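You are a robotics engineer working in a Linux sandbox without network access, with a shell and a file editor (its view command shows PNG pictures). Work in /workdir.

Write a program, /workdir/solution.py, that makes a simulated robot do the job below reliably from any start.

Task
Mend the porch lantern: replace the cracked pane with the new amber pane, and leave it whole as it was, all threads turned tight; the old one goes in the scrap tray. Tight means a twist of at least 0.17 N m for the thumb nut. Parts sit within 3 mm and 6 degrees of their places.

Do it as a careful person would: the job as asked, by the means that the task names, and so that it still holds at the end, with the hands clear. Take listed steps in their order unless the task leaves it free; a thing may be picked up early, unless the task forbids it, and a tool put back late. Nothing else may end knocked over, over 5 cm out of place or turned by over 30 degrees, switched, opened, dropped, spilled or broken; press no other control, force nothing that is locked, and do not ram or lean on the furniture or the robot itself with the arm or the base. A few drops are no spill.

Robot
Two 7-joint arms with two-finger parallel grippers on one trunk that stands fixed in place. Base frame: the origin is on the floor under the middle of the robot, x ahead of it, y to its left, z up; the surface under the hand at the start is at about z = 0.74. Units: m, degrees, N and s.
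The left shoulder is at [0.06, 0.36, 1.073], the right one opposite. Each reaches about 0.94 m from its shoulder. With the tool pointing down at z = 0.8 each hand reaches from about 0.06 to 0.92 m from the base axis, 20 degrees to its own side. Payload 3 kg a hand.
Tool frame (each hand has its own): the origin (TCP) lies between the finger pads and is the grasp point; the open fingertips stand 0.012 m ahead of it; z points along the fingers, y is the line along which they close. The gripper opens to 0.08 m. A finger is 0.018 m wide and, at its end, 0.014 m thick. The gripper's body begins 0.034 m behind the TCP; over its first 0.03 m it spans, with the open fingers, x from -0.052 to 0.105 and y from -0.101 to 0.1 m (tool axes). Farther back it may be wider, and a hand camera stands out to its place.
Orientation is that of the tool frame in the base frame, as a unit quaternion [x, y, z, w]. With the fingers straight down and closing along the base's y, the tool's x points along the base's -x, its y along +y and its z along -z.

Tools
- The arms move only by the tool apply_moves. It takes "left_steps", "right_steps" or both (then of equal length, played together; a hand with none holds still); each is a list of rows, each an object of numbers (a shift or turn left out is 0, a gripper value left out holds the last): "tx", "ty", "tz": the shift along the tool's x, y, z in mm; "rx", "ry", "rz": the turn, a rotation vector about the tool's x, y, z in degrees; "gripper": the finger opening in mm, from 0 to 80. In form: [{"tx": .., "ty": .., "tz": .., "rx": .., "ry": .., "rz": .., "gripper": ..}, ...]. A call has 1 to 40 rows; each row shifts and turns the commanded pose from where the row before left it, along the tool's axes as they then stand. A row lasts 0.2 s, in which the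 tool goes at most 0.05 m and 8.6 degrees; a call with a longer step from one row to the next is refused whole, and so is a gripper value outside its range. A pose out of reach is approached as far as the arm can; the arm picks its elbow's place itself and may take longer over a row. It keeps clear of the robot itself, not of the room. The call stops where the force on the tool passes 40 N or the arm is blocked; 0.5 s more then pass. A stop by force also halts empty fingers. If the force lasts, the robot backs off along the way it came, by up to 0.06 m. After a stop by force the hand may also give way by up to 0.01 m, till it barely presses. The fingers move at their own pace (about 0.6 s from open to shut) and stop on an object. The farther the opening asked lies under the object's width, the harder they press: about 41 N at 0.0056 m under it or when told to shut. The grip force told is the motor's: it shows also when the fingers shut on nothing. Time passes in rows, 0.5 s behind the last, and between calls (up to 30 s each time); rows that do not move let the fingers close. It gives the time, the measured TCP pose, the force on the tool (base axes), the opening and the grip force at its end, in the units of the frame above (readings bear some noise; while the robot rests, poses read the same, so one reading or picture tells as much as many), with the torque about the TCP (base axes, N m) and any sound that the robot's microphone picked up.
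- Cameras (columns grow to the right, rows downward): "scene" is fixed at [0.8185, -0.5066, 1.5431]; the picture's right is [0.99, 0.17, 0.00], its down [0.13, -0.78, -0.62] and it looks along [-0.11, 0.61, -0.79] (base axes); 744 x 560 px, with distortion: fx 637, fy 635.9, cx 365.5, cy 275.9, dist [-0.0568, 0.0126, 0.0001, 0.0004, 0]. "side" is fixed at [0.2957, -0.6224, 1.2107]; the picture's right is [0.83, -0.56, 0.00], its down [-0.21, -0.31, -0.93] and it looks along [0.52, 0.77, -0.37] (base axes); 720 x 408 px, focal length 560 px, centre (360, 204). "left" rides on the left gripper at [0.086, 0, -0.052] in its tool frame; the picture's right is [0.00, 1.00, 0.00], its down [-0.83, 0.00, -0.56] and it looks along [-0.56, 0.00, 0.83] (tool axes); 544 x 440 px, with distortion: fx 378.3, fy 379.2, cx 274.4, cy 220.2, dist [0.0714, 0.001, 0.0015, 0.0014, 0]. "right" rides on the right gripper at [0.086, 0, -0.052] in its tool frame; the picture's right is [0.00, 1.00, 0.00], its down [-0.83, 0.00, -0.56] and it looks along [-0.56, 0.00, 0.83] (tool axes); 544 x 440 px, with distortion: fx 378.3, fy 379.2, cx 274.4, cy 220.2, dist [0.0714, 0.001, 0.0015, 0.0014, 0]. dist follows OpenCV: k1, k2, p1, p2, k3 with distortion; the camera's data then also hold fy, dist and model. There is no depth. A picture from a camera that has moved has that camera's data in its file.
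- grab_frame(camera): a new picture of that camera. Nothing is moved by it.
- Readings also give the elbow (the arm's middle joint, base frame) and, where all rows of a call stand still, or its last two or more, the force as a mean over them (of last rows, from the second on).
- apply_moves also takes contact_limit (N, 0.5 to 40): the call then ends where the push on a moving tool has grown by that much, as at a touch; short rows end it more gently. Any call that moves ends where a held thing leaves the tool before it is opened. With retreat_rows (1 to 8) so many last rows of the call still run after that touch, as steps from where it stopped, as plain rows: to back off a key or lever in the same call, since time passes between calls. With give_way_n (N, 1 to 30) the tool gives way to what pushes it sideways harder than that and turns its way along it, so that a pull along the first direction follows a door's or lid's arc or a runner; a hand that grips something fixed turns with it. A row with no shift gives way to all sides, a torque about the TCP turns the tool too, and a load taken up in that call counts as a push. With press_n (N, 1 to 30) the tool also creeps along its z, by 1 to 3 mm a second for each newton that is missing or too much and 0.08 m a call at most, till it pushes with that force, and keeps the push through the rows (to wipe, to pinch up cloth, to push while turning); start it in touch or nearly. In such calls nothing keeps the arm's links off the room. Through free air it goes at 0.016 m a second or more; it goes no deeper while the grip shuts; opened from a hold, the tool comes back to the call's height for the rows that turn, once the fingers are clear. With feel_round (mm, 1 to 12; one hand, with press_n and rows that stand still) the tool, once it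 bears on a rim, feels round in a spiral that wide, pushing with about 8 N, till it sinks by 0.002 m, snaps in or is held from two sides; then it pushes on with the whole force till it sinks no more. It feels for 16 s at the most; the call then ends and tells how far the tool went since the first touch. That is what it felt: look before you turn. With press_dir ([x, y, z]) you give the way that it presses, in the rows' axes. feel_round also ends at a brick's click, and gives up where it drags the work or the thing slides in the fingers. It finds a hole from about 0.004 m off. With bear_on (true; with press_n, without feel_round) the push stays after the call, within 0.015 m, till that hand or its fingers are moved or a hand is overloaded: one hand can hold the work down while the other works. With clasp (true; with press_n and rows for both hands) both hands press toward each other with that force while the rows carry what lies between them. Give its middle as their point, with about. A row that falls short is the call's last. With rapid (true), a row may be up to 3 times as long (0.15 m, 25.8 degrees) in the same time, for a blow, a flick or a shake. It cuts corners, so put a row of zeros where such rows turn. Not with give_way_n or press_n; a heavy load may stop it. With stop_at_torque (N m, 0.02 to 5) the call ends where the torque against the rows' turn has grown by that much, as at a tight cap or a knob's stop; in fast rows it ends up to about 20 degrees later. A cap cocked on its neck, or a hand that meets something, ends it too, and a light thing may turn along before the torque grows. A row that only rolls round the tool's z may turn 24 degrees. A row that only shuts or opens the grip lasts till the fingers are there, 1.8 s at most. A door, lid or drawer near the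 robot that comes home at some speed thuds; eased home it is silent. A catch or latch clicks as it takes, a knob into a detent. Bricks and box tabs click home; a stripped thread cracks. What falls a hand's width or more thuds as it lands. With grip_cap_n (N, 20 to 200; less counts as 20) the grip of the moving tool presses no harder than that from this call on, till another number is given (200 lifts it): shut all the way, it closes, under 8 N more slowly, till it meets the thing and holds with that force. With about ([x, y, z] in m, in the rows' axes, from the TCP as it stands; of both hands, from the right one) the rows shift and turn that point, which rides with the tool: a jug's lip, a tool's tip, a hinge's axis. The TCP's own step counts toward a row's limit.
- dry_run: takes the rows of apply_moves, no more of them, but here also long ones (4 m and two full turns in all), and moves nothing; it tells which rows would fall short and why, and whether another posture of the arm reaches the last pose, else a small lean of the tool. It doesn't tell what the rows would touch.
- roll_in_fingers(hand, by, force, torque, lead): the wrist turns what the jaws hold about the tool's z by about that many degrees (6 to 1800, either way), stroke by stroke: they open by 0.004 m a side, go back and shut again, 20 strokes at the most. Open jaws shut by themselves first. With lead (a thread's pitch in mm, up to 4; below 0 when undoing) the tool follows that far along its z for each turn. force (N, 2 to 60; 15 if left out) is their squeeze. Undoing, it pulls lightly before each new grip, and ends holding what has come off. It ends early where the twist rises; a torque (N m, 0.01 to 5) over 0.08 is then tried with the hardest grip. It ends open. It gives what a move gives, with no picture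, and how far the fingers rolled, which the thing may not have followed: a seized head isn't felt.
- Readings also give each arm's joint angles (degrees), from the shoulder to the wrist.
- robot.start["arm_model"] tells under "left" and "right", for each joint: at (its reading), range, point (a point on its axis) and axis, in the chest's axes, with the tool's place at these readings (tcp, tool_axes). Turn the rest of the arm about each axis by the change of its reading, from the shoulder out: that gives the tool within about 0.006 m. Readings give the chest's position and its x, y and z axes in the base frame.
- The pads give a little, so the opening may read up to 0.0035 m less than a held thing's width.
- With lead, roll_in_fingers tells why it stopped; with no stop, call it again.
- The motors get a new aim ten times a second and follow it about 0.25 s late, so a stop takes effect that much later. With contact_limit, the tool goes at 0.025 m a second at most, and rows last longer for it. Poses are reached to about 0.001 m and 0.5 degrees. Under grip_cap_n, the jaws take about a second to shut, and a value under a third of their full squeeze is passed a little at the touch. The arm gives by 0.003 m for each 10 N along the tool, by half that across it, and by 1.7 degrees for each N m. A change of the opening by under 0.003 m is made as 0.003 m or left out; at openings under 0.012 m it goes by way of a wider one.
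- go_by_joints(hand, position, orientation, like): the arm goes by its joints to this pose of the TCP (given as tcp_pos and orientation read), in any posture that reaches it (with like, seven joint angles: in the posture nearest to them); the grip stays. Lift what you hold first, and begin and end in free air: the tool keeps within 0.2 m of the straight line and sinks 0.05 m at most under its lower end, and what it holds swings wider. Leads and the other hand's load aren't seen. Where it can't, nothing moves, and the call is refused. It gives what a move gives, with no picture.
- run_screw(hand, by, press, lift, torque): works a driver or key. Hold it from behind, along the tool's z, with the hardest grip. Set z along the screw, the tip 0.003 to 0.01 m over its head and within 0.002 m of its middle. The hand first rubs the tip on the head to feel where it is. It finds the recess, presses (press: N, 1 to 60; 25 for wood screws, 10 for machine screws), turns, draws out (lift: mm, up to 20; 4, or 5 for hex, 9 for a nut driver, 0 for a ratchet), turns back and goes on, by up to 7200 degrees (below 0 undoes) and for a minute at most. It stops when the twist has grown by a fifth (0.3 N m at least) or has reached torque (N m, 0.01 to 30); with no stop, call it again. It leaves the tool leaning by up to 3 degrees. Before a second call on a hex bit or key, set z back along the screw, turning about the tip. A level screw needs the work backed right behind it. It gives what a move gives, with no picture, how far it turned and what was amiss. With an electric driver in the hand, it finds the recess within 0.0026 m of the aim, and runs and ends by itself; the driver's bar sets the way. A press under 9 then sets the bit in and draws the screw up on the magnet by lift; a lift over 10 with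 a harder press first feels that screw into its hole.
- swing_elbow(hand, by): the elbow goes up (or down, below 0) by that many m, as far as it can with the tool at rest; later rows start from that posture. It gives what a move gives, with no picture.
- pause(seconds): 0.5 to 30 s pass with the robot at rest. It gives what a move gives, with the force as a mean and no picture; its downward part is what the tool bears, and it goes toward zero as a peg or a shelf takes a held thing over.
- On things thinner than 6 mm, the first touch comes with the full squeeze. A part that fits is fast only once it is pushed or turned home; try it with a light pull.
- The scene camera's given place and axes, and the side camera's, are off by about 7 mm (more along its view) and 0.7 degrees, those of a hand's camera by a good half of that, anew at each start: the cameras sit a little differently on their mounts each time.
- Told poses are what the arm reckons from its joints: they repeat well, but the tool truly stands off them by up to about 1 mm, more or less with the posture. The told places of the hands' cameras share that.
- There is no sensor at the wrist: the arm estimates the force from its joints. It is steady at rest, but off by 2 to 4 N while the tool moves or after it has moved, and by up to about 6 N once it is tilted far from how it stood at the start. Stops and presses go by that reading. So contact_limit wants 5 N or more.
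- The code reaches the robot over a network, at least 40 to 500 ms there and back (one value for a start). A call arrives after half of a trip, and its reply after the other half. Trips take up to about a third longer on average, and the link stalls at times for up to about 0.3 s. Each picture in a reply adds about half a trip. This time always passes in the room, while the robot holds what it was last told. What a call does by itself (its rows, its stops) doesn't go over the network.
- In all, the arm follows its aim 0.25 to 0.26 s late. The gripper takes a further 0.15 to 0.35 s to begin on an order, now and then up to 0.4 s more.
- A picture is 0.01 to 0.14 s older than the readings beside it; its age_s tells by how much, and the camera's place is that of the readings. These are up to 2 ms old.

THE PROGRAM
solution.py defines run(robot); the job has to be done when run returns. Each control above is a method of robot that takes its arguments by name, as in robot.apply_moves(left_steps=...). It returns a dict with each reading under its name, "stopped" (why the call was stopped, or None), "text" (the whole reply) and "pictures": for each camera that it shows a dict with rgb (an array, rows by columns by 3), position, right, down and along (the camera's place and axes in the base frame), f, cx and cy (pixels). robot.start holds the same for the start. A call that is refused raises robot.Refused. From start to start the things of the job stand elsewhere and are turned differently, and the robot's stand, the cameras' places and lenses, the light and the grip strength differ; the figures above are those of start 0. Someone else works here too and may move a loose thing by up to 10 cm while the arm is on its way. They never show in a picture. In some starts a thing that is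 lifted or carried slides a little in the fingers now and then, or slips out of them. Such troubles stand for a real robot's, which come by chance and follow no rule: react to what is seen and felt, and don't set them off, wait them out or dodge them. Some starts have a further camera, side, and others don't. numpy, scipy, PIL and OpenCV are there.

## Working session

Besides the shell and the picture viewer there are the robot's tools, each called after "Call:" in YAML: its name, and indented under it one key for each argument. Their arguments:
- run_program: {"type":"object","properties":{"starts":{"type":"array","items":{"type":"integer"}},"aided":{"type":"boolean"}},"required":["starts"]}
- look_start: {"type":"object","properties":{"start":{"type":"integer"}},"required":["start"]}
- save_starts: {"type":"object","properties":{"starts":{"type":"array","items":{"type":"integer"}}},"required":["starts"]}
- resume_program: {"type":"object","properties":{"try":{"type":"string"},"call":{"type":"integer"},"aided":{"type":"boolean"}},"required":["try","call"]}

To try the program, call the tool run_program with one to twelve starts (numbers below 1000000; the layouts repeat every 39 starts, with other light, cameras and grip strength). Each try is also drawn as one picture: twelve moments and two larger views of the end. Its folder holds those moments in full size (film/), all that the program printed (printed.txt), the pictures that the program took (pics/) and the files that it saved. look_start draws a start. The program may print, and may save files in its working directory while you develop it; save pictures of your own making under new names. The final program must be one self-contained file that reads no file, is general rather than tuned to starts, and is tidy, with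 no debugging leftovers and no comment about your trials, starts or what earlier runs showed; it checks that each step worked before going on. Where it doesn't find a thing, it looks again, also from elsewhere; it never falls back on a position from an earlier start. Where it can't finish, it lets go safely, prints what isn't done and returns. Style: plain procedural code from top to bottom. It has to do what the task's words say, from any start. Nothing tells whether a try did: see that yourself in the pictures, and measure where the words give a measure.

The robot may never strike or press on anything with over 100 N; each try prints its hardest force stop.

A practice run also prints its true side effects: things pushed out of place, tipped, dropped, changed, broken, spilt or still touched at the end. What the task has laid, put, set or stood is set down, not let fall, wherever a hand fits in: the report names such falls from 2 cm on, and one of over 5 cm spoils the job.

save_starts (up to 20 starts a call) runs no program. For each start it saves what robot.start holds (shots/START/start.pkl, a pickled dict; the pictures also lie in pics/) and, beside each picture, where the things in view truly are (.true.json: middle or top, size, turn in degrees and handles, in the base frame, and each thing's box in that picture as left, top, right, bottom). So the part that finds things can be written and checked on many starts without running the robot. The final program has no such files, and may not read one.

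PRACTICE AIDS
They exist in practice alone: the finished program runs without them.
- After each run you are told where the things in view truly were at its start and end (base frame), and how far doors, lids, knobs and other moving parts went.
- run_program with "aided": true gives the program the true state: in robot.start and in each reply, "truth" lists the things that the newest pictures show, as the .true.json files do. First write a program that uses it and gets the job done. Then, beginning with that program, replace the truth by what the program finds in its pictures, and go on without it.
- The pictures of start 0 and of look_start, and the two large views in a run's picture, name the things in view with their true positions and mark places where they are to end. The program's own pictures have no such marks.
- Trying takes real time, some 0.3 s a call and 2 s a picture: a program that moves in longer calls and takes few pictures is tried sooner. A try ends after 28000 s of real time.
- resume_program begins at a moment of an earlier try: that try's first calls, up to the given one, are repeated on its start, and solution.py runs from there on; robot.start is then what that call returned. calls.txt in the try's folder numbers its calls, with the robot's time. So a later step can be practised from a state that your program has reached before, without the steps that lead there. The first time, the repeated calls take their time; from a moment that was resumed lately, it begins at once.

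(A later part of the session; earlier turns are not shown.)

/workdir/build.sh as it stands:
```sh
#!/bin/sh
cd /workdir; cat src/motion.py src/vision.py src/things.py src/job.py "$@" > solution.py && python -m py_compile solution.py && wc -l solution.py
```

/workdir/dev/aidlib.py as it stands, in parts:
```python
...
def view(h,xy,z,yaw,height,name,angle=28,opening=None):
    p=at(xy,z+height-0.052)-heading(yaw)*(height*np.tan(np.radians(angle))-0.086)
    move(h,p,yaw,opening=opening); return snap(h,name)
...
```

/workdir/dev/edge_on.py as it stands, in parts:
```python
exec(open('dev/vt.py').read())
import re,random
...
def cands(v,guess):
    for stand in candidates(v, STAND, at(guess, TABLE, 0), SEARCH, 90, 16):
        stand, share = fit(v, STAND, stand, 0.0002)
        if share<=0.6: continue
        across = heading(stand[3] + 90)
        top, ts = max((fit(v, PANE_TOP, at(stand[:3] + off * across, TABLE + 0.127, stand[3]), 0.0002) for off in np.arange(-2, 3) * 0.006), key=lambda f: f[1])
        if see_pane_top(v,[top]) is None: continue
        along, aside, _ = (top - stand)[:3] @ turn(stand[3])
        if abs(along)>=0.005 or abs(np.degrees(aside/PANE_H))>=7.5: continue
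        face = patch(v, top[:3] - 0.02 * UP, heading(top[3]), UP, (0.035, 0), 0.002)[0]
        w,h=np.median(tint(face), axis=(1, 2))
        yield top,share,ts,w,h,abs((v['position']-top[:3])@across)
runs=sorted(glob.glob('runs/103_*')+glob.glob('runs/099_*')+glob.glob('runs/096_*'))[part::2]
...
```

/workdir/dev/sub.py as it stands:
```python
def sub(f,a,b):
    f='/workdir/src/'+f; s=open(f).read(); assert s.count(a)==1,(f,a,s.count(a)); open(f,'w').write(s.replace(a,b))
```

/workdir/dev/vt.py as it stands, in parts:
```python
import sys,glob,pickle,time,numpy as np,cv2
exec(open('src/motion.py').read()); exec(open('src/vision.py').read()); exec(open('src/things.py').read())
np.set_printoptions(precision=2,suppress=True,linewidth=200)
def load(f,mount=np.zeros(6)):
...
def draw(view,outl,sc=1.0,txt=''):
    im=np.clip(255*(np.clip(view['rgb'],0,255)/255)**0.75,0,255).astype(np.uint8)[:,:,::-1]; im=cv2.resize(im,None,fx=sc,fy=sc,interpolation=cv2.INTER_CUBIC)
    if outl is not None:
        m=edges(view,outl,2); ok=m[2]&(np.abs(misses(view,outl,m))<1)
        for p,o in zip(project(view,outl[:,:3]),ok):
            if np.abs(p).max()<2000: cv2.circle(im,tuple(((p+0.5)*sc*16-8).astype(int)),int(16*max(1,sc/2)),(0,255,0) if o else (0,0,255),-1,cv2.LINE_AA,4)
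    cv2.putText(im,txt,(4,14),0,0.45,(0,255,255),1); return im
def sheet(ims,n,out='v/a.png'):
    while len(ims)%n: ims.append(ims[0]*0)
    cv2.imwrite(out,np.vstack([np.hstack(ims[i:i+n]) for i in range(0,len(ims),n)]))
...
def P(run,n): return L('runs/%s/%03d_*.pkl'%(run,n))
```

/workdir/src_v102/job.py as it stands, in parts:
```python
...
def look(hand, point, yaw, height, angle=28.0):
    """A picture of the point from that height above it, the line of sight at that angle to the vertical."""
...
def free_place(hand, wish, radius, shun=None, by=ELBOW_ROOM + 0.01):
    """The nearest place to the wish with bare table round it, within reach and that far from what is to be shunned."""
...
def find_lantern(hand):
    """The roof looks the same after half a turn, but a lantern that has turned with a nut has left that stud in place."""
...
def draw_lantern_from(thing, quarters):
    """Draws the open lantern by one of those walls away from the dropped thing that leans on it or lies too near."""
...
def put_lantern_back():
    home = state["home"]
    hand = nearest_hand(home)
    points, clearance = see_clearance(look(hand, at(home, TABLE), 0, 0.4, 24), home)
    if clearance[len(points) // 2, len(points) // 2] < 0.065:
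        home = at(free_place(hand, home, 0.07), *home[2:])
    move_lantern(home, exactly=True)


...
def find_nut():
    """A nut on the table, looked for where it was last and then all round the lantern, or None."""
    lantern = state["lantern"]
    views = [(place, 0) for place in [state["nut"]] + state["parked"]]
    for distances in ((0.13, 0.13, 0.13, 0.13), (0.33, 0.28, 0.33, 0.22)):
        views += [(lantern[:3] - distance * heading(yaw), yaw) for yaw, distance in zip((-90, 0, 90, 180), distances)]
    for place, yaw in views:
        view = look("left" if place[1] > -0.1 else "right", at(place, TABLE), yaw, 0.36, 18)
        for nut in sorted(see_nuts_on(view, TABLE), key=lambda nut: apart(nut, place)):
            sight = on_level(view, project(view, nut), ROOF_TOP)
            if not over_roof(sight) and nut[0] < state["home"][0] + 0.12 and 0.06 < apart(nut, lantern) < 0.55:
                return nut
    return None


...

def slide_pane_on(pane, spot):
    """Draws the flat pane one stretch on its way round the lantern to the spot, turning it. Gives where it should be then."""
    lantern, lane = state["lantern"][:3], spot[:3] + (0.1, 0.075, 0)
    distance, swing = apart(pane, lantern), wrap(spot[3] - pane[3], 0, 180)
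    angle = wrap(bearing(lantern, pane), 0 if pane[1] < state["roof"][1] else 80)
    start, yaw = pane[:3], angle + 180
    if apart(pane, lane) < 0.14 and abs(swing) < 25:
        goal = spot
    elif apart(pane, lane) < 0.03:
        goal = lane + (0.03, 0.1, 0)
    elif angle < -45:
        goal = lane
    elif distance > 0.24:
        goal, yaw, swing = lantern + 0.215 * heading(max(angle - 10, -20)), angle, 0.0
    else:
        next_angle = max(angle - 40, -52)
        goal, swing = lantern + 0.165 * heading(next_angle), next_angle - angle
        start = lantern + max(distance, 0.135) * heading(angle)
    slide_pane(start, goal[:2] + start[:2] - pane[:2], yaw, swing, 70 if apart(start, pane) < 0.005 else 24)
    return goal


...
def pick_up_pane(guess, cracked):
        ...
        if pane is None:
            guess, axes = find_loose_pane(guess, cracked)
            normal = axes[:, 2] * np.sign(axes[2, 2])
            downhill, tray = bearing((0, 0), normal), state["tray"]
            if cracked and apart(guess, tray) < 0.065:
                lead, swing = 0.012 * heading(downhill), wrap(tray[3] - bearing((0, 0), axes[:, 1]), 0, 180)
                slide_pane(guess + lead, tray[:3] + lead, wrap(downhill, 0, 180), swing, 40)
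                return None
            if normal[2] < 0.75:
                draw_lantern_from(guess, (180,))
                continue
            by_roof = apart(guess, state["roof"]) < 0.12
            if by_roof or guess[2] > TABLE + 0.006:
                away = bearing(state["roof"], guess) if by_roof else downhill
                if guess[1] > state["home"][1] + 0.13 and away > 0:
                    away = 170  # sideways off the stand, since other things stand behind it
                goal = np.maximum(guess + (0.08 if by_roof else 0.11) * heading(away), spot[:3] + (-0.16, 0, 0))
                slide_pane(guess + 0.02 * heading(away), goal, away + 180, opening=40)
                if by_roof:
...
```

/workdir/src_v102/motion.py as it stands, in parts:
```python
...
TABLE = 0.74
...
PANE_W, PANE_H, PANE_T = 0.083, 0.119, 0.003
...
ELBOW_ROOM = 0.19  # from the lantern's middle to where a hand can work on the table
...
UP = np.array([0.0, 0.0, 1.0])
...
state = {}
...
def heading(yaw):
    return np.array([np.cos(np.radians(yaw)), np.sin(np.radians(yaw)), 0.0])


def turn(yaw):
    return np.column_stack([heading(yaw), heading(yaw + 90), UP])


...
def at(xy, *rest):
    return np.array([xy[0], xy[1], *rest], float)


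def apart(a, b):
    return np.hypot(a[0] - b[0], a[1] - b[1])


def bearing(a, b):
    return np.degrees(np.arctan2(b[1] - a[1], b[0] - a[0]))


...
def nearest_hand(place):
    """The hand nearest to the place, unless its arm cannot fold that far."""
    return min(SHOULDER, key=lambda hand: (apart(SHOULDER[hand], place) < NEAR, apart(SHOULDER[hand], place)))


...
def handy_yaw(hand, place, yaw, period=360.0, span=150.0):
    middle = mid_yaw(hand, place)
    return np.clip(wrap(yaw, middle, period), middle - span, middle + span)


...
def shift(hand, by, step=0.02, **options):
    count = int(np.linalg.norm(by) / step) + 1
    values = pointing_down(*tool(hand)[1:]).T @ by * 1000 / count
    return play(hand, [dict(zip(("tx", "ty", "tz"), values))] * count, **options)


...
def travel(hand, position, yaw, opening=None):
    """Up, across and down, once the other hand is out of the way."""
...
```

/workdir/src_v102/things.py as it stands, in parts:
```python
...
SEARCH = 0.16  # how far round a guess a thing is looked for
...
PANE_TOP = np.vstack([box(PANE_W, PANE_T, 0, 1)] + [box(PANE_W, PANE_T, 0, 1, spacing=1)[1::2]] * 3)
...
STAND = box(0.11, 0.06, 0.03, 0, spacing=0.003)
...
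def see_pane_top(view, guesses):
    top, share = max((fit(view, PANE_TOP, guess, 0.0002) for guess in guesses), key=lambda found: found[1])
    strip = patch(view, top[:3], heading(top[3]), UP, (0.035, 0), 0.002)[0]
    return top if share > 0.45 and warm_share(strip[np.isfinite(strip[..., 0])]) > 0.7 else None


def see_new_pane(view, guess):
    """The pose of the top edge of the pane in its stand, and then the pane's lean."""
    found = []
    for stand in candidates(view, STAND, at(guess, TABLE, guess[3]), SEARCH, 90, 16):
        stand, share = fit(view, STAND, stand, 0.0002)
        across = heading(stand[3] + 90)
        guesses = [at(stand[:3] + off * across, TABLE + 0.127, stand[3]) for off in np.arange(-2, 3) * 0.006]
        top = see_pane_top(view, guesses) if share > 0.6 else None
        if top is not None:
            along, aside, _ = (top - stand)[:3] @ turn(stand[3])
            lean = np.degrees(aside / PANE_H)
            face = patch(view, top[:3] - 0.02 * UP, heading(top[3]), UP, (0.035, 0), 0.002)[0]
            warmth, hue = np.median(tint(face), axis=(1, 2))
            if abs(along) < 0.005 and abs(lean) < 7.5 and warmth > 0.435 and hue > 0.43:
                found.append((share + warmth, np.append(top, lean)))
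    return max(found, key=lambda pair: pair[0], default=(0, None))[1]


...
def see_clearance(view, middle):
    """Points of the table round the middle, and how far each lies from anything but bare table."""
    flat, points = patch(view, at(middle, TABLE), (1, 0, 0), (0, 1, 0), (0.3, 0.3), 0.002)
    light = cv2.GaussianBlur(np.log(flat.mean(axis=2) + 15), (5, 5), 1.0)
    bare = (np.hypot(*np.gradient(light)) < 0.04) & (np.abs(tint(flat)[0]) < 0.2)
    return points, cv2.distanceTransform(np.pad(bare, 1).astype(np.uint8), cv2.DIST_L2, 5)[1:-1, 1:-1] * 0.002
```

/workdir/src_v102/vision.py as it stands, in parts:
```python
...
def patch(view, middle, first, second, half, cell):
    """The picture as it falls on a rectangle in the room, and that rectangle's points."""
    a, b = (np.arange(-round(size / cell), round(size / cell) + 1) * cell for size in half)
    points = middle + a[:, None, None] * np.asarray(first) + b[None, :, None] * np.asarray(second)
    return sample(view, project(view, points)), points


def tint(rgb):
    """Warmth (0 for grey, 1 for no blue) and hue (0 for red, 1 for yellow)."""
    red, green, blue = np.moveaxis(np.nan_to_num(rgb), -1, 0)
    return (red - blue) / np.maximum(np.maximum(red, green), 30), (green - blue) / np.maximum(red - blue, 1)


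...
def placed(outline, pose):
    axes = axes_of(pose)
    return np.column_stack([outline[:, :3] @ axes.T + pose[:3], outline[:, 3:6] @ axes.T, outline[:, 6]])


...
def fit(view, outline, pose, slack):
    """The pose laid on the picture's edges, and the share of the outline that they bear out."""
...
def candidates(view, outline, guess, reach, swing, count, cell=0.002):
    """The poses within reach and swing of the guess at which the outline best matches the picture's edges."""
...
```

```bash
cd /workdir && cat > /tmp/b.py <<'E'
exec(open('dev/vt.py').read())
def cands(v,guess):
    for stand in candidates(v, STAND, at(guess, TABLE, 0), SEARCH, 90, 16):
        stand, share = fit(v, STAND, stand, 0.0002)
        if share<=0.6: continue
        across = heading(stand[3] + 90)
        top, ts = max((fit(v, PANE_TOP, at(stand[:3] + off * across, TABLE + 0.127, stand[3]), 0.0002) for off in np.arange(-2, 3) * 0.006), key=lambda f: f[1])
        ok=see_pane_top(v,[top]) is not None
        along, aside, _ = (top - stand)[:3] @ turn(stand[3])
        face = patch(v, top[:3] - 0.02 * UP, heading(top[3]), UP, (0.035, 0), 0.002)[0]
        w,h=np.median(tint(face), axis=(1, 2))
        yield stand,top,share,ts,ok,along,np.degrees(aside/PANE_H),w,h,abs((v['position']-top[:3])@across)
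ims=[]
for n in (61,62,63,64,65,66):
    v=P('103_start244',n)[0]
    print(n)
    seen=set(); best=None
    for st,top,sh,ts,ok,al,le,w,h,off in cands(v,np.array([0.827,0.26])):
        k=tuple(np.round(top[:2],3))
        if k in seen or abs(al)>0.005 or not ok: continue
        seen.add(k)
        print('  ',np.round(st[[0,1,3]],3),np.round(top[[0,1,3]],4),'sh %.2f ts %.2f al %.4f le %.1f w %.2f h %.2f off %.3f'%(sh,ts,al,le,w,h,off))
        if best is None or sh+ts>best[0]: best=(sh+ts,np.vstack([placed(STAND,st),placed(PANE_TOP,top)]))
    ims.append(draw(v,best[1] if best else None,1,str(n)))
sheet(ims,3)
E
python /tmp/b.py 2>&1 | sed 's/precision//' | head -50
```

```text
61
   [0.83 0.26 1.29] [0.83 0.26 0.79] sh 0.99 ts 0.88 al -0.0002 le -2.9 w 0.37 h 0.94 off 0.002
   [ 0.78  0.38 -0.02] [ 0.78  0.38 -0.64] sh 0.71 ts 0.60 al 0.0010 le 0.8 w 0.04 h 0.48 off 0.126
   [ 0.77  0.38 -0.64] [ 0.77  0.38 -0.61] sh 0.69 ts 0.66 al -0.0009 le 0.7 w 0.04 h 0.47 off 0.127
   [ 0.78  0.38 -0.05] [ 0.78  0.38 -0.67] sh 0.68 ts 0.62 al 0.0010 le -1.9 w 0.04 h 0.48 off 0.126
   [0.82 0.26 1.28] [0.82 0.26 0.85] sh 0.82 ts 0.70 al 0.0001 le -2.9 w 0.38 h 0.95 off 0.002
   [ 0.78  0.4  -0.07] [ 0.77  0.38 -0.31] sh 0.71 ts 0.58 al -0.0037 le -6.9 w 0.03 h 0.38 off 0.132
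   [0.81 0.26 1.31] [0.81 0.26 0.62] sh 0.69 ts 0.74 al -0.0014 le -2.8 w 0.38 h 0.93 off 0.002
   [ 0.77  0.4  -0.06] [ 0.76  0.38 -0.24] sh 0.65 ts 0.50 al 0.0000 le -6.9 w 0.03 h 0.34 off 0.132
62
   [0.83 0.26 1.35] [0.83 0.26 0.12] sh 0.99 ts 0.72 al -0.0003 le -2.9 w 0.42 h 0.75 off 0.000
   [0.81 0.26 1.4 ] [0.81 0.26 0.15] sh 0.89 ts 0.68 al -0.0041 le -2.9 w 0.42 h 0.77 off 0.000
   [0.81 0.26 1.37] [0.81 0.26 0.7 ] sh 0.77 ts 0.76 al 0.0030 le -3.1 w 0.40 h 0.78 off 0.001
63
   [0.83 0.26 1.43] [0.83 0.26 1.15] sh 0.71 ts 1.00 al -0.0010 le -2.6 w 0.72 h 0.49 off 0.160
64
   [0.83 0.26 1.24] [0.83 0.26 0.8 ] sh 0.99 ts 0.72 al 0.0000 le -3.0 w 0.39 h 0.97 off 0.002
   [ 0.81  0.38 -0.23] [ 0.81  0.38 -0.86] sh 0.69 ts 0.50 al -0.0003 le -1.1 w 0.03 h 0.57 off 0.123
   [0.82 0.26 1.23] [0.82 0.26 0.82] sh 0.84 ts 0.60 al 0.0001 le -2.9 w 0.39 h 0.97 off 0.002
   [0.82 0.26 1.24] [0.82 0.26 0.69] sh 0.75 ts 0.64 al -0.0006 le -2.9 w 0.41 h 0.96 off 0.002
   [0.83 0.26 1.25] [0.83 0.26 0.83] sh 0.79 ts 0.56 al 0.0001 le -3.0 w 0.38 h 0.98 off 0.003
   [0.81 0.26 1.28] [0.81 0.26 0.59] sh 0.79 ts 0.62 al -0.0005 le -2.9 w 0.39 h 0.98 off 0.002
65
   [0.83 0.26 1.34] [0.83 0.26 1.65] sh 0.98 ts 0.97 al -0.0000 le -3.0 w 0.45 h 0.63 off 0.001
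   [0.82 0.26 1.29] [0.82 0.26 1.69] sh 0.82 ts 0.97 al 0.0001 le -3.1 w 0.46 h 0.63 off 0.001
   [0.82 0.26 1.3 ] [0.82 0.26 1.49] sh 0.74 ts 0.81 al 0.0002 le -3.1 w 0.46 h 0.63 off 0.001
   [0.81 0.26 1.27] [0.81 0.26 1.67] sh 0.68 ts 0.71 al 0.0014 le -3.1 w 0.45 h 0.61 off 0.001
   [0.8  0.26 1.31] [0.8  0.26 1.67] sh 0.68 ts 0.66 al 0.0003 le -3.1 w 0.45 h 0.60 off 0.001
   [0.83 0.26 1.28] [0.83 0.26 1.61] sh 0.78 ts 0.80 al -0.0001 le -3.0 w 0.45 h 0.63 off 0.001
   [0.84 0.26 1.3 ] [0.84 0.26 1.58] sh 0.67 ts 0.67 al -0.0001 le -3.0 w 0.43 h 0.63 off 0.000
   [0.85 0.26 1.31] [0.85 0.26 1.58] sh 0.63 ts 0.57 al -0.0000 le -3.0 w 0.43 h 0.63 off 0.000
66
   [0.83 0.26 1.32] [0.83 0.26 0.98] sh 0.99 ts 0.78 al -0.0001 le -2.9 w 0.40 h 0.92 off 0.003
   [ 0.78  0.38 -0.07] [ 0.78  0.38 -0.57] sh 0.68 ts 0.64 al 0.0021 le -0.9 w 0.04 h 0.48 off 0.123
   [0.82 0.26 1.3 ] [0.82 0.26 0.98] sh 0.87 ts 0.82 al 0.0023 le -2.9 w 0.39 h 0.93 off 0.003
   [0.78 0.4  0.01] [ 0.77  0.38 -0.2 ] sh 0.75 ts 0.50 al -0.0023 le -6.2 w 0.03 h 0.48 off 0.128
   [0.82 0.26 1.28] [0.82 0.26 0.83] sh 0.77 ts 0.74 al 0.0041 le -2.9 w 0.40 h 0.93 off 0.003
   [0.81 0.26 1.31] [0.81 0.26 0.57] sh 0.71 ts 0.70 al 0.0029 le -2.9 w 0.40 h 0.93 off 0.003
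   [0.8  0.26 1.36] [0.8  0.26 0.64] sh 0.68 ts 0.54 al -0.0007 le -2.8 w 0.42 h 0.89 off 0.003
```

View /workdir/v/a.png

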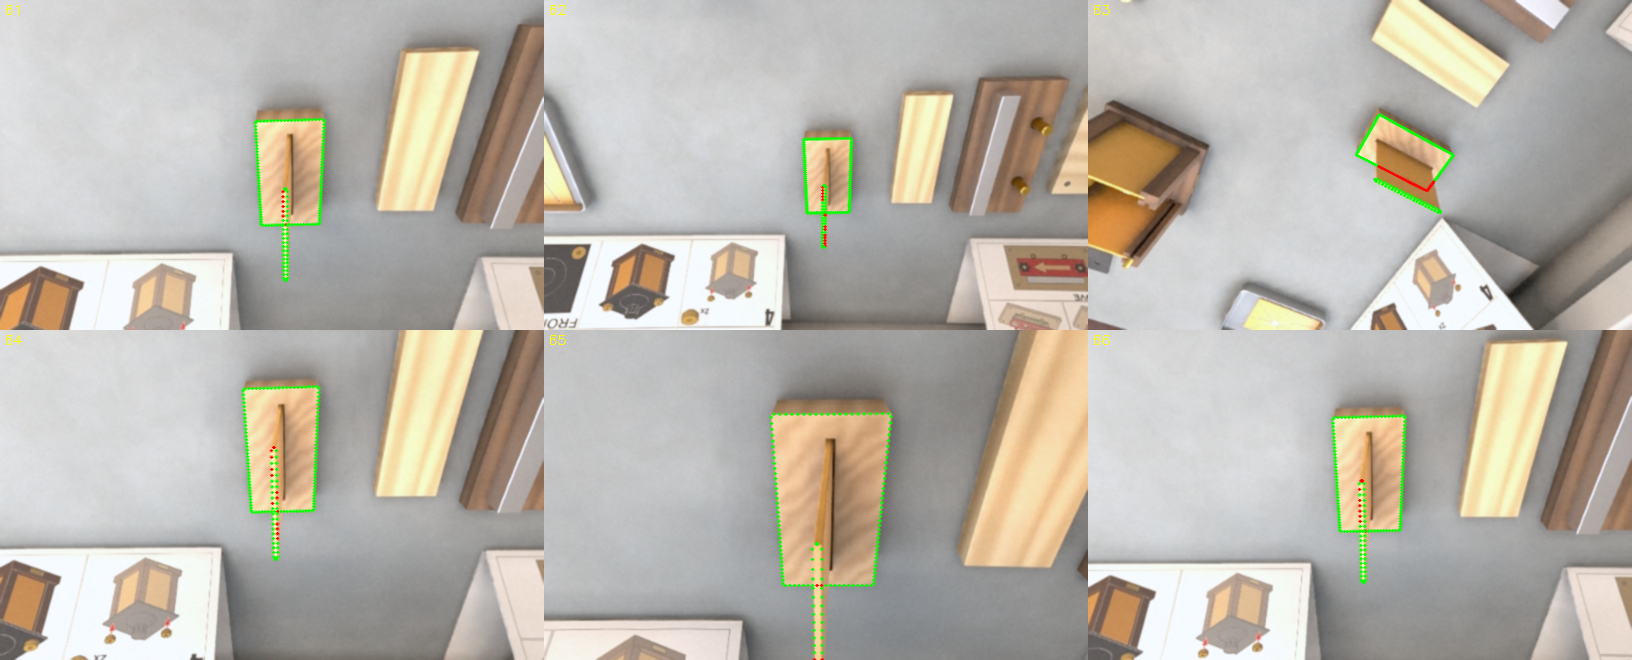

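```bash
cd /workdir && cat > /tmp/c.py <<'E'
exec(open('dev/sub.py').read())
sub('things.py','''            if abs(along) < 0.005 and abs(lean) < 7.5 and warmth > 0.435 and hue > 0.43:
''','''            edge_on = share > 0.9 and abs((view["position"] - top[:3]) @ across) < 0.015  # then the face's colour is not seen
            if abs(along) < 0.005 and abs(lean) < 7.5 and warmth > (0.3 if edge_on else 0.435) and hue > 0.43:
''')
sub('job.py','''    points, clearance = see_clearance(look(hand, at(home, TABLE), 0, 0.4, 24), home)
    if clearance[len(points) // 2, len(points) // 2] < 0.065:
        home = at(free_place(hand, home, 0.07), *home[2:])
''','''    for yaw in (0, -90 if hand == "left" else 90):
        points, clearance = see_clearance(look(hand, at(home, TABLE), yaw, 0.4, 24), home)
        if clearance[len(points) // 2, len(points) // 2] > 0.065:
            break
    else:
        home = at(free_place(hand, home, 0.07), *home[2:])
''')
sub('job.py','''def slide_pane_on(pane, spot):''','''def topple_pane(middle, normal):
    """Lays down a pane that stands on its edge: draws away the lantern if it is near, else pushes the pane's top over."""
    lantern = find_lantern("right")
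    if apart(middle, lantern) < ELBOW_ROOM:
        draw_lantern_from(middle, (180,))
        return
    hand, rise, way = nearest_hand(middle), middle[2] - TABLE, heading(bearing((0, 0), normal))
    back = rise * normal[2] / np.hypot(*normal[:2])
    if normal[2] < 0.1 and way @ (lantern[:3] - middle) < 0:
        way = -way
    start = at(middle - (back + 0.03) * way, TABLE + 2 * rise)
    if not travel(hand, start, handy_yaw(hand, start, bearing(middle, lantern)), 0):
        shift(hand, (0.045 + 2 * back) * way, contact_limit=10)
    shift(hand, 0.05 * UP)


def slide_pane_on(pane, spot):''')
sub('job.py','''            if normal[2] < 0.75:
                draw_lantern_from(guess, (180,))
''','''            if normal[2] < 0.75:
                topple_pane(guess, normal)
''')
E
python /tmp/c.py; cat dev/sub.py dev/res.py; sed -n 1,200p runs/103_start237/log.txt | grep -n "" | tail -50 | cut -c1-170
```

```text
def sub(f,a,b):
    f='/workdir/src/'+f; s=open(f).read(); assert s.count(a)==1,(f,a,s.count(a)); open(f,'w').write(s.replace(a,b))
"""res.py RUN PIC 'python body'  -> builds solution.py that restores the state saved with picture PIC and runs the body; prints the call number"""
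import sys,glob,pickle,re,os,numpy as np
run,n,body=sys.argv[1],int(sys.argv[2]),sys.argv[3]
d=pickle.load(open(glob.glob('runs/%s/%03d_*.pkl'%(run,n))[0],'rb'))
calls=[l.split() for l in open('runs/%s/calls.txt'%run)]
g=[c for c in calls if len(c)>3 and c[3]=='grab_frame']
first=pickle.load(open(sorted(glob.glob('runs/%s/[0-9]*.pkl'%run))[0],'rb'))
c=min(g,key=lambda c:abs(float(c[1])-d['clock']-0.2))
np.set_printoptions(precision=8)
src='''

from numpy import array
def run(robot):
    state.clear()
    state.update(%r)
    state.update(robot=robot, now=robot.pause(seconds=0.5))
    try:
%s
        print("ok")
    except (RuntimeError, robot.Refused) as trouble:
        print("Stopped", trouble)
'''%(d.get('state',{}),'\n'.join('        '+l for l in body.split('\n')))
open('/tmp/res_body.py','w').write(src)
os.system('./build.sh /tmp/res_body.py dev/wrap.py '+' '.join(sys.argv[4:]))
print('call',c[:2],'clock',d['clock'])
128:   see_pane_top #65 [0.7301 0.1770 0.8670 34.4]
129:   see_pane_top #65 None
130:   see_pane_top #65 [0.7350 0.1803 0.8670 34.4]
131:   see_pane_top #65 [0.7144 0.1662 0.8670 34.4]
132:   see_pane_top #65 None
133:  see_new_pane #65 [0.7233 0.1723 0.8670 34.4 -3.0]
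134:  grasp ok t681 [0.7224 0.1736 0.8425] w0.0025
135: take_new_pane #65 [-0.0001 -0.0003 0.0945]
136: ! t687 l [0.5945 0.0426 1.0159] y-75 w0.0 the held thing left the tool; the commanded pose is 
137: held_pane #65 None
138:  see_frame #66 [0.4465 0.0239 0.8781 -178.7] q0.76
139:  see_cracks #67 None
140:  see_pane_top #67 None
141: pane_is_seated #67 False
142: > fetch_pane t698 [0.5945 0.0426 1.0159] False
143:  straighten r 3.9s [ 22 -19 -47 125 -15  69 -18] [-29 -13   0 126   0  66 -30] [-1. -1. -0.] 
144:  see_frame #68 [0.4476 0.0231 0.8779 -178.7] q0.80
145:  straighten r 4.5s [ -2   6  48 125  -5  51  49] [ 28   2  18 123  -1  56  46] [-0.  1. 30.] 
146:  see_cracks #69 None
147:  > pick_up_pane t723 [0.5945 0.0426 1.0159] False
148:   see_table_edge #70 -0.3549
149:   > find_loose_pane t731 [0.5945 0.0426 1.0159] False
150:    straighten r 2.6s [-20 -34  21 168  16  45  77] [ -8 -40   7 162   5  58  84] [-0. -0. 69.] 
151:    see_loose_panes #71 ([0.7262 -0.1920 0.7442 127.5 127.4 3.2])
152:    see_loose_panes #71 ()
153:    see_loose_panes #72 ([0.7282 -0.1924 0.7415 127.1 -127.7 0.2614])
154:    see_cracks #72 0.1232
155:    see_loose_panes #73 ([0.5478 0.1677 0.7833 -112.3 -27.4 -110.9],[0.7014 0.1536 0.7967 -14.7 136.3 -44.3])
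156:    see_loose_panes #73 ([0.5513 0.1420 0.8085 -68.6 49.5 -37.0])
157:    straighten l 6.4s [ -7  22  46 100 -18  66 119] [ 37  15  -4 102   2  62 107] [0. 1. 0.] 
158:    see_loose_panes #74 ([0.5469 0.1691 0.7807 -21.2 87.7 21.4])
159:    see_cracks #74 0
160:    see_loose_panes #75 ([0.5469 0.1680 0.7822 139.1 34.1 138.7])
161:    see_cracks #75 0
162:   find_loose_pane #75 ([0.5469 0.1680 0.7822],[0.0030 0.4630 0.8864 0.0015 -0.8864 0.4630 1.0000 -0.0000 -0.0033])
163:   > draw_lantern_from t767 [0.5469 0.1680 0.7822] (180)
164:    see_frame #76 [0.4477 0.0228 0.8779 -178.7] q0.79
165:    see_frame #77 [0.4479 0.0224 0.8780 -178.7] q0.81
166:    grasp ok t786 [0.4019 0.0218 0.8590] w0.0025
167:   > find_loose_pane t792 [0.5469 0.1680 0.7822] False
168:    straighten l 3.2s [ 12 -24 -41 129 -17  70 -20] [-35 -17   0 129   0  68 -35] [0. 1. 0.] 
169:    see_loose_panes #78 ([0.5465 0.1661 0.7834 -22.2 87.4 21.5])
170:    see_loose_panes #78 ([0.5416 0.1842 0.8045 -55.2 -85.0 96.5])
171:    see_loose_panes #79 ([0.5466 0.1690 0.7833 -111.3 -28.1 -112.2])
172:    see_cracks #79 0
173:   find_loose_pane #79 ([0.5466 0.1690 0.7833],[-0.0081 0.4691 0.8831 0.0032 -0.8831 0.4691 1.0000 0.0066 0.0056])
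174:   > draw_lantern_from t809 [0.5466 0.1690 0.7833] (180)
175:    see_frame #80 [0.3495 0.0201 0.8781 -179.1] q0.73
176:> withdraw t820
177: straighten r 3.7s [ 12  -9  41 138   7  49  48] [ 51 -10   3 136   0  53  53] [-0. -0. 34.] 
```

```bash
cd /workdir && cat > /tmp/c.py <<'E'
exec(open('dev/sub.py').read())
sub('job.py','''    lantern = find_lantern("right")
    if apart(middle, lantern) < ELBOW_ROOM:
        draw_lantern_from(middle, (180,))''','''    lantern = state["lantern"]
    if apart(middle, lantern) < ELBOW_ROOM:
        draw_lantern_from(middle, (180,))''')
E
python /tmp/c.py; cat dev/wrap.py | head -70; python dev/res.py 103_start237 75 'foot = pick_up_pane(array([0.547,0.168,0.78]), False); print(foot, holding("right"))'
```

```text
# ---- development logging ----
import pickle, sys, time, traceback
def log(*a):
    with open('log.txt','a') as f: print(*a,file=f)
def _fmt(x):
    if isinstance(x,np.ndarray): return '['+' '.join(('%.4f'%v if abs(v)<2 else '%.1f'%v) for v in x.ravel()[:9])+']'
    if isinstance(x,(list,tuple)): return '('+','.join(_fmt(v) for v in x)+')'
    if isinstance(x,dict): return 'view'
    if isinstance(x,(float,np.floating)): return '%.4g'%x
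    return getattr(x,'__name__',str(x))
_D={'depth':0,'n':0,'truth':None}
def _truth(p,names):
    ts=[t for t in _D['truth'] or [] if t['name'] in names and 'centre' in t]
    if not ts or p is None: return ''
    t=min(ts,key=lambda t:apart(t['centre'],p))
    return ' T:%s d%s z%.3f y%.0f t%s'%(t['name'].split()[-1],np.round((p[:2]-t['centre'][:2])*1000,1).tolist(),t['centre'][2],t['yaw'],t['tilt'])
def picture(hand):
    r=state['robot'].grab_frame(camera=hand); _D['n']+=1; _D['truth']=r.get('truth'); f=sys._getframe(1)
    while f.f_code.co_name in('look','w','grasp','seek'): f=f.f_back
    pickle.dump({**state['now'],**r,'mount':state['mounts'].get(hand),'state':{k:v for k,v in state.items() if k not in('robot','now')}},open('%03d_%s.pkl'%(_D['n'],f.f_code.co_name),'wb'))
    return developed(r['pictures'][hand],state['mounts'].get(hand))
_NAMES={'see_askew_roof':['lantern roof'],'see_upturned_roof':['lantern roof'],'see_flat_pane':['amber pane','cracked pane'],'see_held_roof':['lantern roof'],'see_roof':['lantern roof'],'see_frame':['lantern frame'],'see_tray':['scrap tray'],'see_new_pane':['amber pane'],'see_nut':['thumb nut']}
def _wrap(name,enter):
    g=globals()[name]
    def w(*a,**k):
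        ind=' '*_D['depth']
        if enter: log(ind+'> %s t%.0f'%(name,state['now']['clock']),*[_fmt(x) for x in a])
        _D['depth']+=1; _D['q']=''
        try: r=g(*a,**k)
        finally: _D['depth']-=1
        if r is not None or not enter: log(ind+'%s #%d %s%s'%(name,_D['n'],_fmt(r),_D['q'] if not enter else '')+(_truth(r,_NAMES[name]) if name in _NAMES else ''))
        return r
    w.__name__=name; globals()[name]=w
_match=match
def match(*a,**k):
    r=_match(*a,**k); _D['q']=' q%.2f'%r[1]; return r
_play=play
def play(hand,rows,**o):
    r=_play(hand,rows,**o); n=state['now']; snd=[l for l in n['text'].split('\n') if 'sound' in l]
    if r or snd or 'feel_round' in o: log(' '*_D['depth']+'! t%.0f %s %s y%.0f w%s'%(n['clock'],hand[0],_fmt(tool(hand)[0]),tool(hand)[1],reading(hand,'gripper_width')),(n['stopped'] or 'feel'*('feel_round' in o)).split('): ')[-1][:52],*snd)
    return r
for _n in 'see_askew_roof see_upturned_roof pane_is_seated see_flat_pane see_loose_panes see_table_edge see_held_roof see_roof see_frame see_tray see_new_pane see_nut see_stud see_nuts_on see_cracks see_pane_top solve_mount free_place held_pane lies_in_tray set_down'.split(): _wrap(_n,False)
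for _n in 'bring_lantern_near find_cracked_pane take_nuts_off take_roof_off scrap_old_pane fit_new_pane put_roof_on put_nuts_on put_lantern_back move_lantern calibrate unscrew lantern_turn lift_nut_off run_nut clear_roof fetch_nut centre_nut turn_nut_over roll_nut start_nut tighten regrip_pane lower_into_slots lay_in_tray take_new_pane withdraw park_roof pick_up_pane find_loose_pane slide_pane scoop_pane draw_lantern_from turn_roof_over fetch_pane'.split(): _wrap(_n,True)
_spin=spin
def spin(hand,deg,rate=24.0,**o):
    a=reading(hand,'ft_torque')[2]; y=tool(hand)[1]; r=_spin(hand,deg,rate,**o)
    if rate<=8: log(' '*_D['depth']+'spin %.0f of %.0f Tz %.3f > %.3f Fz %.1f'%(tool(hand)[1]-y,deg,a,reading(hand,'ft_torque')[2],reading(hand,'wrist_force')[2]))
    return r
_straighten=straighten
def straighten(hand):
    a=reading(hand,'joint angles'); t=state['now']['clock']; p=tool(hand)[0]; _straighten(hand); b=reading(hand,'joint angles')
    if state['now']['clock']>t: log(' '*_D['depth']+'straighten',hand[0],'%.1fs'%(state['now']['clock']-t),np.round(a).astype(int),np.round(b).astype(int),np.round((tool(hand)[0]-p)*1000),state['now']['stopped'] or '')
_grasp=grasp
def grasp(hand,*a):
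    r=_grasp(hand,*a); log(' '*_D['depth']+'grasp %s t%.0f %s w%s'%('ok' if r is not None else 'MISS',state['now']['clock'],_fmt(tool(hand)[0]),reading(hand,'gripper_width'))); return r
_run=run
def run(robot):
    t=time.process_time()
    try: _run(robot)
    except Exception: print(traceback.format_exc()[-700:])
    print('clock',state['now']['clock'],'pics',_D['n'],'cpu %.0f'%(time.process_time()-t))
1761 solution.py
call ['387', '767.0'] clock 766.9
```

```bash
cd /workdir && sed -i 's/scoop_pane draw_lantern_from/scoop_pane topple_pane draw_lantern_from/' dev/wrap.py && ./build.sh dev/wrap.py && python -c "import ast;ast.parse(open('solution.py').read())"
```

```text
1747 solution.py
```

Call:
run_program:
  starts: [237,238,244]

```text
start 237: the program ran to its end; ended at 1494 s after 825 calls; force stops 0; side effects: none; picture: runs/104_start237/film.png
truly, at the start (base frame, m): amber pane middle [0.722, 0.175, 0.807], turned 35.0 degrees; amber pane middle [0.678, -0.001, 0.817], turned 0.0 degrees; amber pane middle [0.678, 0.091, 0.817], turned -180.0 degrees; lantern roof middle [0.678, 0.045, 0.905], turned -90.0 degrees; thumb nut middle [0.632, 0.091, 0.889], turned -90.0 degrees; thumb nut middle [0.724, -0.001, 0.889], turned -90.0 degrees; cracked pane middle [0.632, 0.045, 0.817], turned -90.0 degrees; scrap tray top [0.708, -0.19, 0.744], turned -90.0 degrees; scrap tray middle [0.708, -0.19, 0.752], turned -90.0 degrees; lantern frame middle [0.678, 0.045, 0.815], turned -90.0 degrees; pane stand middle [0.72, 0.178, 0.755], turned 35.0 degrees
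truly, at the end (base frame, m): amber pane middle [0.633, 0.044, 0.817], turned 91.0 degrees; amber pane middle [0.68, -0.002, 0.817], turned 1.0 degrees; lantern roof middle [0.678, 0.044, 0.905], turned -89.0 degrees; thumb nut middle [0.632, 0.09, 0.889], turned 85.0 degrees; thumb nut middle [0.725, -0.001, 0.889], turned -15.0 degrees; cracked pane middle [0.691, -0.19, 0.745], turned 90.0 degrees; scrap tray top [0.708, -0.19, 0.744], turned -90.0 degrees; star knob middle [0.57, 0.545, 0.752], turned 90.0 degrees; stop peg middle [0.658, 0.468, 0.767], turned -90.0 degrees
A part has slipped out of the right hand.
A part has slipped out of the left hand.
The lantern is mended.
clock 1493.5 pics 142 cpu 80

start 238: the program ran to its end; ended at 1312 s after 790 calls; force stops 0; side effects: none; picture: runs/104_start238/film.png
truly, at the start (base frame, m): amber pane middle [0.705, 0.167, 0.807], turned 18.0 degrees; amber pane middle [0.728, -0.001, 0.817], turned 0.0 degrees; amber pane middle [0.728, 0.091, 0.817], turned -180.0 degrees; lantern roof middle [0.728, 0.045, 0.905], turned -90.0 degrees; thumb nut middle [0.682, 0.091, 0.889], turned -90.0 degrees; thumb nut middle [0.774, -0.001, 0.889], turned -90.0 degrees; cracked pane middle [0.682, 0.045, 0.817], turned -90.0 degrees; scrap tray top [0.758, -0.19, 0.744], turned -90.0 degrees; pane stand middle [0.704, 0.17, 0.755], turned 18.0 degrees; pine blank middle [0.748, 0.333, 0.749], turned 0.0 degrees; aluminum fence middle [0.748, 0.417, 0.766], turned 0.0 degrees; stop peg middle [0.708, 0.468, 0.767], turned -90.0 degrees
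truly, at the end (base frame, m): amber pane middle [0.683, 0.044, 0.817], turned 90.0 degrees; amber pane middle [0.729, -0.001, 0.817], turned 0.0 degrees; amber pane middle [0.729, 0.091, 0.817], turned -179.0 degrees; lantern roof middle [0.729, 0.045, 0.905], turned -90.0 degrees; thumb nut middle [0.683, 0.091, 0.889], turned 46.0 degrees; thumb nut middle [0.775, -0.001, 0.889], turned 45.0 degrees; cracked pane middle [0.775, -0.191, 0.745], turned 90.0 degrees; scrap tray top [0.758, -0.19, 0.744], turned -90.0 degrees; star knob middle [0.62, 0.545, 0.752], turned 90.0 degrees
The lantern is mended.
clock 1311.5 pics 129 cpu 80

start 244: the program ran to its end; ended at 1358 s after 808 calls; force stops 0; side effects: none; picture: runs/104_start244/film.png
truly, at the start (base frame, m): amber pane middle [0.828, 0.26, 0.807], turned 1.0 degrees; amber pane middle [0.778, 0.049, 0.817], turned 0.0 degrees; amber pane middle [0.778, 0.141, 0.817], turned -180.0 degrees; lantern roof middle [0.778, 0.095, 0.905], turned -90.0 degrees; thumb nut middle [0.732, 0.141, 0.889], turned -90.0 degrees; thumb nut middle [0.824, 0.049, 0.889], turned -90.0 degrees; cracked pane middle [0.732, 0.095, 0.817], turned -90.0 degrees; scrap tray top [0.808, -0.14, 0.744], turned -90.0 degrees; scrap tray middle [0.808, -0.14, 0.752], turned -90.0 degrees; lantern frame middle [0.778, 0.095, 0.815], turned -90.0 degrees
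truly, at the end (base frame, m): amber pane middle [0.732, 0.095, 0.817], turned 90.0 degrees; amber pane middle [0.777, 0.049, 0.817], turned 0.0 degrees; lantern roof middle [0.778, 0.095, 0.905], turned -90.0 degrees; thumb nut middle [0.732, 0.141, 0.889], turned 53.0 degrees; thumb nut middle [0.823, 0.048, 0.889], turned 35.0 degrees; cracked pane middle [0.825, -0.14, 0.745], turned 90.0 degrees; scrap tray top [0.808, -0.14, 0.744], turned -90.0 degrees; star knob middle [0.67, 0.595, 0.752], turned 90.0 degrees
The lantern is mended.
clock 1358.0 pics 128 cpu 80
```

```bash
cd /workdir; grep -n "topple\|draw_lantern\|slide_pane\|scoop\|left the tool\|sound\|find_loose_pane #" runs/104_start237/log.txt | cut -c1-170 | head -30; grep -n "see_new_pane\|take_new" runs/104_start244/log.txt | cut -c1-150; grep -A8 "> put_lantern_back" runs/104_start238/log.txt | cut -c1-150
```

```text
92: ! t606 r [0.6686 -0.1896 0.9110] y90 w0.0 the held thing left the tool; the commanded pose is 
104:   find_loose_pane #62 ([0.6773 -0.1937 0.7537],[0.0064 -0.9824 -0.1869 -0.9999 -0.0043 -0.0119 0.0108 0.1869 -0.9823])
105:   > slide_pane t637 [0.6893 -0.1929 0.7537] [0.7197 -0.1897 0.7403] 3.631 -0.358 40
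178:  ! t848 l [0.3765 0.2158 0.8352] y-26 w0.0 the held thing left the tool; the commanded pose is 
101: > take_new_pane t600
115:  see_new_pane #61 [0.8264 0.2564 0.8670 1.6416 -3.1]
127:  see_new_pane #62 [0.8262 0.2560 0.8670 1.2379 -3.0]
139:  see_new_pane #63 [0.8274 0.2565 0.8670 1.3721 -3.0]
141: take_new_pane #63 [-0.0003 -0.0005 0.0952]
> put_lantern_back t1252
 > move_lantern t1259 [0.7287 0.0451 0.8780 0.0383]
  see_roof #125 [0.5829 0.0308 0.8781 -261.0] q0.87
  see_roof #126 [0.5831 0.0308 0.8784 -260.9] q0.79
  grasp ok t1270 [0.5828 0.0309 0.9167] w0.033
  see_roof #127 [0.5855 0.0306 0.8782 -359.9] q0.83
  see_roof #128 [0.5853 0.0310 0.8783 -359.7] q0.79
  grasp ok t1292 [0.5846 0.0315 0.9157] w0.0326
  straighten l 2.3s [ 10  43  22  74 -16  66 -51] [ 24  38   2  69  -1  73 -59] [-0.  0. 74.] 
```

```bash
cd /workdir && python dev/res.py 103_start237 75 'foot = pick_up_pane(array([0.547,0.168,0.78]), False); print(foot, holding("right"))'
```

```text
1761 solution.py
call ['387', '767.0'] clock 766.9
```

Call:
resume_program:
  try: "runs/103_start237"
  call: 387

```text
start 237: the program ran to its end; ended at 1055 s after 113 calls; force stops 0; side effects: lantern frame was pushed out of place; lantern pane0 is still touched; picture: runs/105_start237/film.png
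truly, at the start (base frame, m): amber pane middle [0.722, 0.175, 0.807], turned 35.0 degrees; amber pane middle [0.678, -0.001, 0.817], turned 0.0 degrees; amber pane middle [0.678, 0.091, 0.817], turned -180.0 degrees; lantern roof middle [0.678, 0.045, 0.905], turned -90.0 degrees; thumb nut middle [0.632, 0.091, 0.889], turned -90.0 degrees; thumb nut middle [0.724, -0.001, 0.889], turned -90.0 degrees; cracked pane middle [0.632, 0.045, 0.817], turned -90.0 degrees; scrap tray top [0.708, -0.19, 0.744], turned -90.0 degrees; scrap tray middle [0.708, -0.19, 0.752], turned -90.0 degrees; lantern frame middle [0.678, 0.045, 0.815], turned -90.0 degrees; pane stand middle [0.72, 0.178, 0.755], turned 35.0 degrees
truly, at the end (base frame, m): amber pane middle [0.533, -0.191, 0.871], turned 170.0 degrees; amber pane middle [0.347, 0.067, 0.817], turned -179.0 degrees; amber pane middle [0.301, 0.019, 0.817], turned -89.0 degrees; amber pane middle [0.35, -0.025, 0.817], turned 1.0 degrees; lantern roof middle [0.332, -0.188, 0.767], turned 99.0 degrees; thumb nut middle [0.434, 0.265, 0.747], turned 174.0 degrees; thumb nut middle [0.493, 0.223, 0.747], turned 171.0 degrees; cracked pane middle [0.725, -0.191, 0.745], turned 90.0 degrees; scrap tray top [0.708, -0.19, 0.744], turned -90.0 degrees; scrap tray middle [0.708, -0.19, 0.752], turned -90.0 degrees; lantern frame middle [0.348, 0.021, 0.815], turned 91.0 degrees; star knob middle [0.57, 0.545, 0.752], turned 90.0 degrees; lantern leaflet middle [0.927, -0.102, 0.873], turned -94.0 degrees; pane stand middle [0.721, 0.178, 0.755], turned 35.0 degrees; stop peg middle [0.658, 0.468, 0.767], turned -90.0 degrees
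[0.    0.    0.097] True
ok
clock 1054.9 pics 24 cpu 21
```

```bash
cd /workdir; grep -v "straighten" runs/105_start237/log.txt | cut -c1-150 | head -60; rm -rf src_v105; cp -r src src_v105; ./build.sh; awk '{ if (length($0)>132) print FILENAME": "FNR" "length($0) }' solution.py; python -m pyflakes solution.py 2>&1 | head
```

```text
> pick_up_pane t768 [0.5470 0.1680 0.7800] False
 see_table_edge #1 -0.3549
 > find_loose_pane t774 [0.5470 0.1680 0.7800] False
  see_loose_panes #2 ([0.5466 0.1661 0.7828 -21.6 87.3 21.9])
  see_loose_panes #2 ([0.5418 0.1844 0.8041 75.0 -48.0 -45.3])
  see_loose_panes #3 ([0.5464 0.1691 0.7831 21.9 -88.6 21.4])
  see_cracks #3 0
 find_loose_pane #3 ([0.5464 0.1691 0.7831],[-0.0075 -0.4633 -0.8862 -0.0076 0.8862 -0.4633 0.9999 0.0033 -0.0102])
 > topple_pane t789 [0.5464 0.1691 0.7831] [0.8862 0.4633 0.0102]
  > draw_lantern_from t789 [0.5464 0.1691 0.7831] (180)
   see_frame #4 [0.4479 0.0228 0.8779 -178.7] q0.78
   see_frame #5 [0.4477 0.0224 0.8779 -178.6] q0.78
   grasp ok t811 [0.4016 0.0217 0.8593] w0.0025
 > find_loose_pane t818 [0.5464 0.1691 0.7831] False
  see_loose_panes #6 ([0.5467 0.1662 0.7829 -139.8 -34.6 138.1])
  see_loose_panes #6 ([0.5419 0.1843 0.8044 74.6 -48.1 -44.7])
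  see_loose_panes #7 ([0.5466 0.1693 0.7837 -22.7 87.5 21.7])
  see_cracks #7 0
 find_loose_pane #7 ([0.5466 0.1693 0.7837],[0.0102 -0.4748 0.8800 -0.0081 0.8800 0.4749 -0.9999 -0.0120 0.0052])
 > topple_pane t830 [0.5466 0.1693 0.7837] [0.8800 0.4749 0.0052]
 > find_loose_pane t842 [0.5466 0.1693 0.7837] False
  see_loose_panes #8 ()
  see_loose_panes #8 ()
  see_loose_panes #9 ()
  see_loose_panes #9 ()
  see_loose_panes #10 ()
  see_loose_panes #10 ()
  see_loose_panes #11 ([0.4896 0.1119 0.7837 -91.7 -151.9 -58.2],[0.7268 -0.1935 0.7433 -127.1 -127.2 -2.5])
  see_loose_panes #11 ([0.5006 0.1310 0.7760 -31.1 153.6 -26.5])
  see_loose_panes #12 ()
  see_loose_panes #13 ([0.5074 0.1470 0.7429 -173.4 -43.6 -0.1677])
  see_cracks #13 0
  see_loose_panes #14 ([0.7282 -0.1917 0.7414 -127.6 -127.1 -0.2171])
  see_cracks #14 0.1227
  see_loose_panes #15 ([0.7303 -0.1927 0.7418 -127.2 127.9 -0.9126])
  see_loose_panes #15 ()
  see_loose_panes #16 ([0.7280 -0.1925 0.7412 -126.9 127.6 0.0404])
  see_cracks #16 0.1252
  see_loose_panes #17 ([0.5055 0.1476 0.7447 -44.0 177.4 0.6572])
  see_loose_panes #17 ()
  see_loose_panes #18 ([0.5072 0.1480 0.7424 173.7 43.9 0.6078])
  see_cracks #18 0
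 find_loose_pane #18 ([0.5072 0.1480 0.7424],[0.8800 0.4748 0.0100 0.4749 -0.8799 -0.0120 0.0031 0.0153 -0.9999])
 see_flat_pane #19 [0.5074 0.1475 0.7401 -62.3] q1.00
 > slide_pane t913 [0.5074 0.1475 0.8780] [0.5129 0.0163] 218.5 -40 70
  ! t925 l [0.5072 0.1472 0.7552] y-141 w0.0697 the force on the tool changed by as much as was aske
 see_flat_pane #20 [0.5143 0.0166 0.7402 77.9] q1.00
 > slide_pane t932 [0.5143 0.0166 0.8780] [0.4718 -0.0885] 178.7 -40 70
  ! t955 r [0.5148 0.0170 0.7553] y179 w0.07 the force on the tool changed by as much as was aske
 see_flat_pane #21 [0.4727 -0.0881 0.7401 37.8] q1.00
 > slide_pane t963 [0.4727 -0.0881 0.8780] [0.4495 -0.1095] 139 -10.96 70
  ! t974 r [0.4734 -0.0878 0.7552] y139 w0.07 the force on the tool changed by as much as was aske
 see_flat_pane #22 [0.4506 -0.1082 0.7400 26.7] q1.00
 > slide_pane t979 [0.4506 -0.1082 0.7400] [0.5280 -0.2624] 128.6 53.25 70
  ! t991 r [0.4508 -0.1088 0.7553] y128 w0.07 the force on the tool changed by as much as was aske
 see_flat_pane #23 [0.5271 -0.2602 0.7400 79.7] q1.00
 > slide_pane t1004 [0.5271 -0.2602 0.7400] [0.4280 -0.3374] 122.6 0.3358 70
  ! t1018 r [0.5270 -0.2604 0.7552] y123 w0.07 the force on the tool changed by as much as was aske
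 see_flat_pane #24 [0.4303 -0.3357 0.7401 80.1] q1.00
 > scoop_pane t1029 [0.4303 -0.3357 0.7401 80.1]
1684 solution.py
python3.13: No module named pyflakes
```

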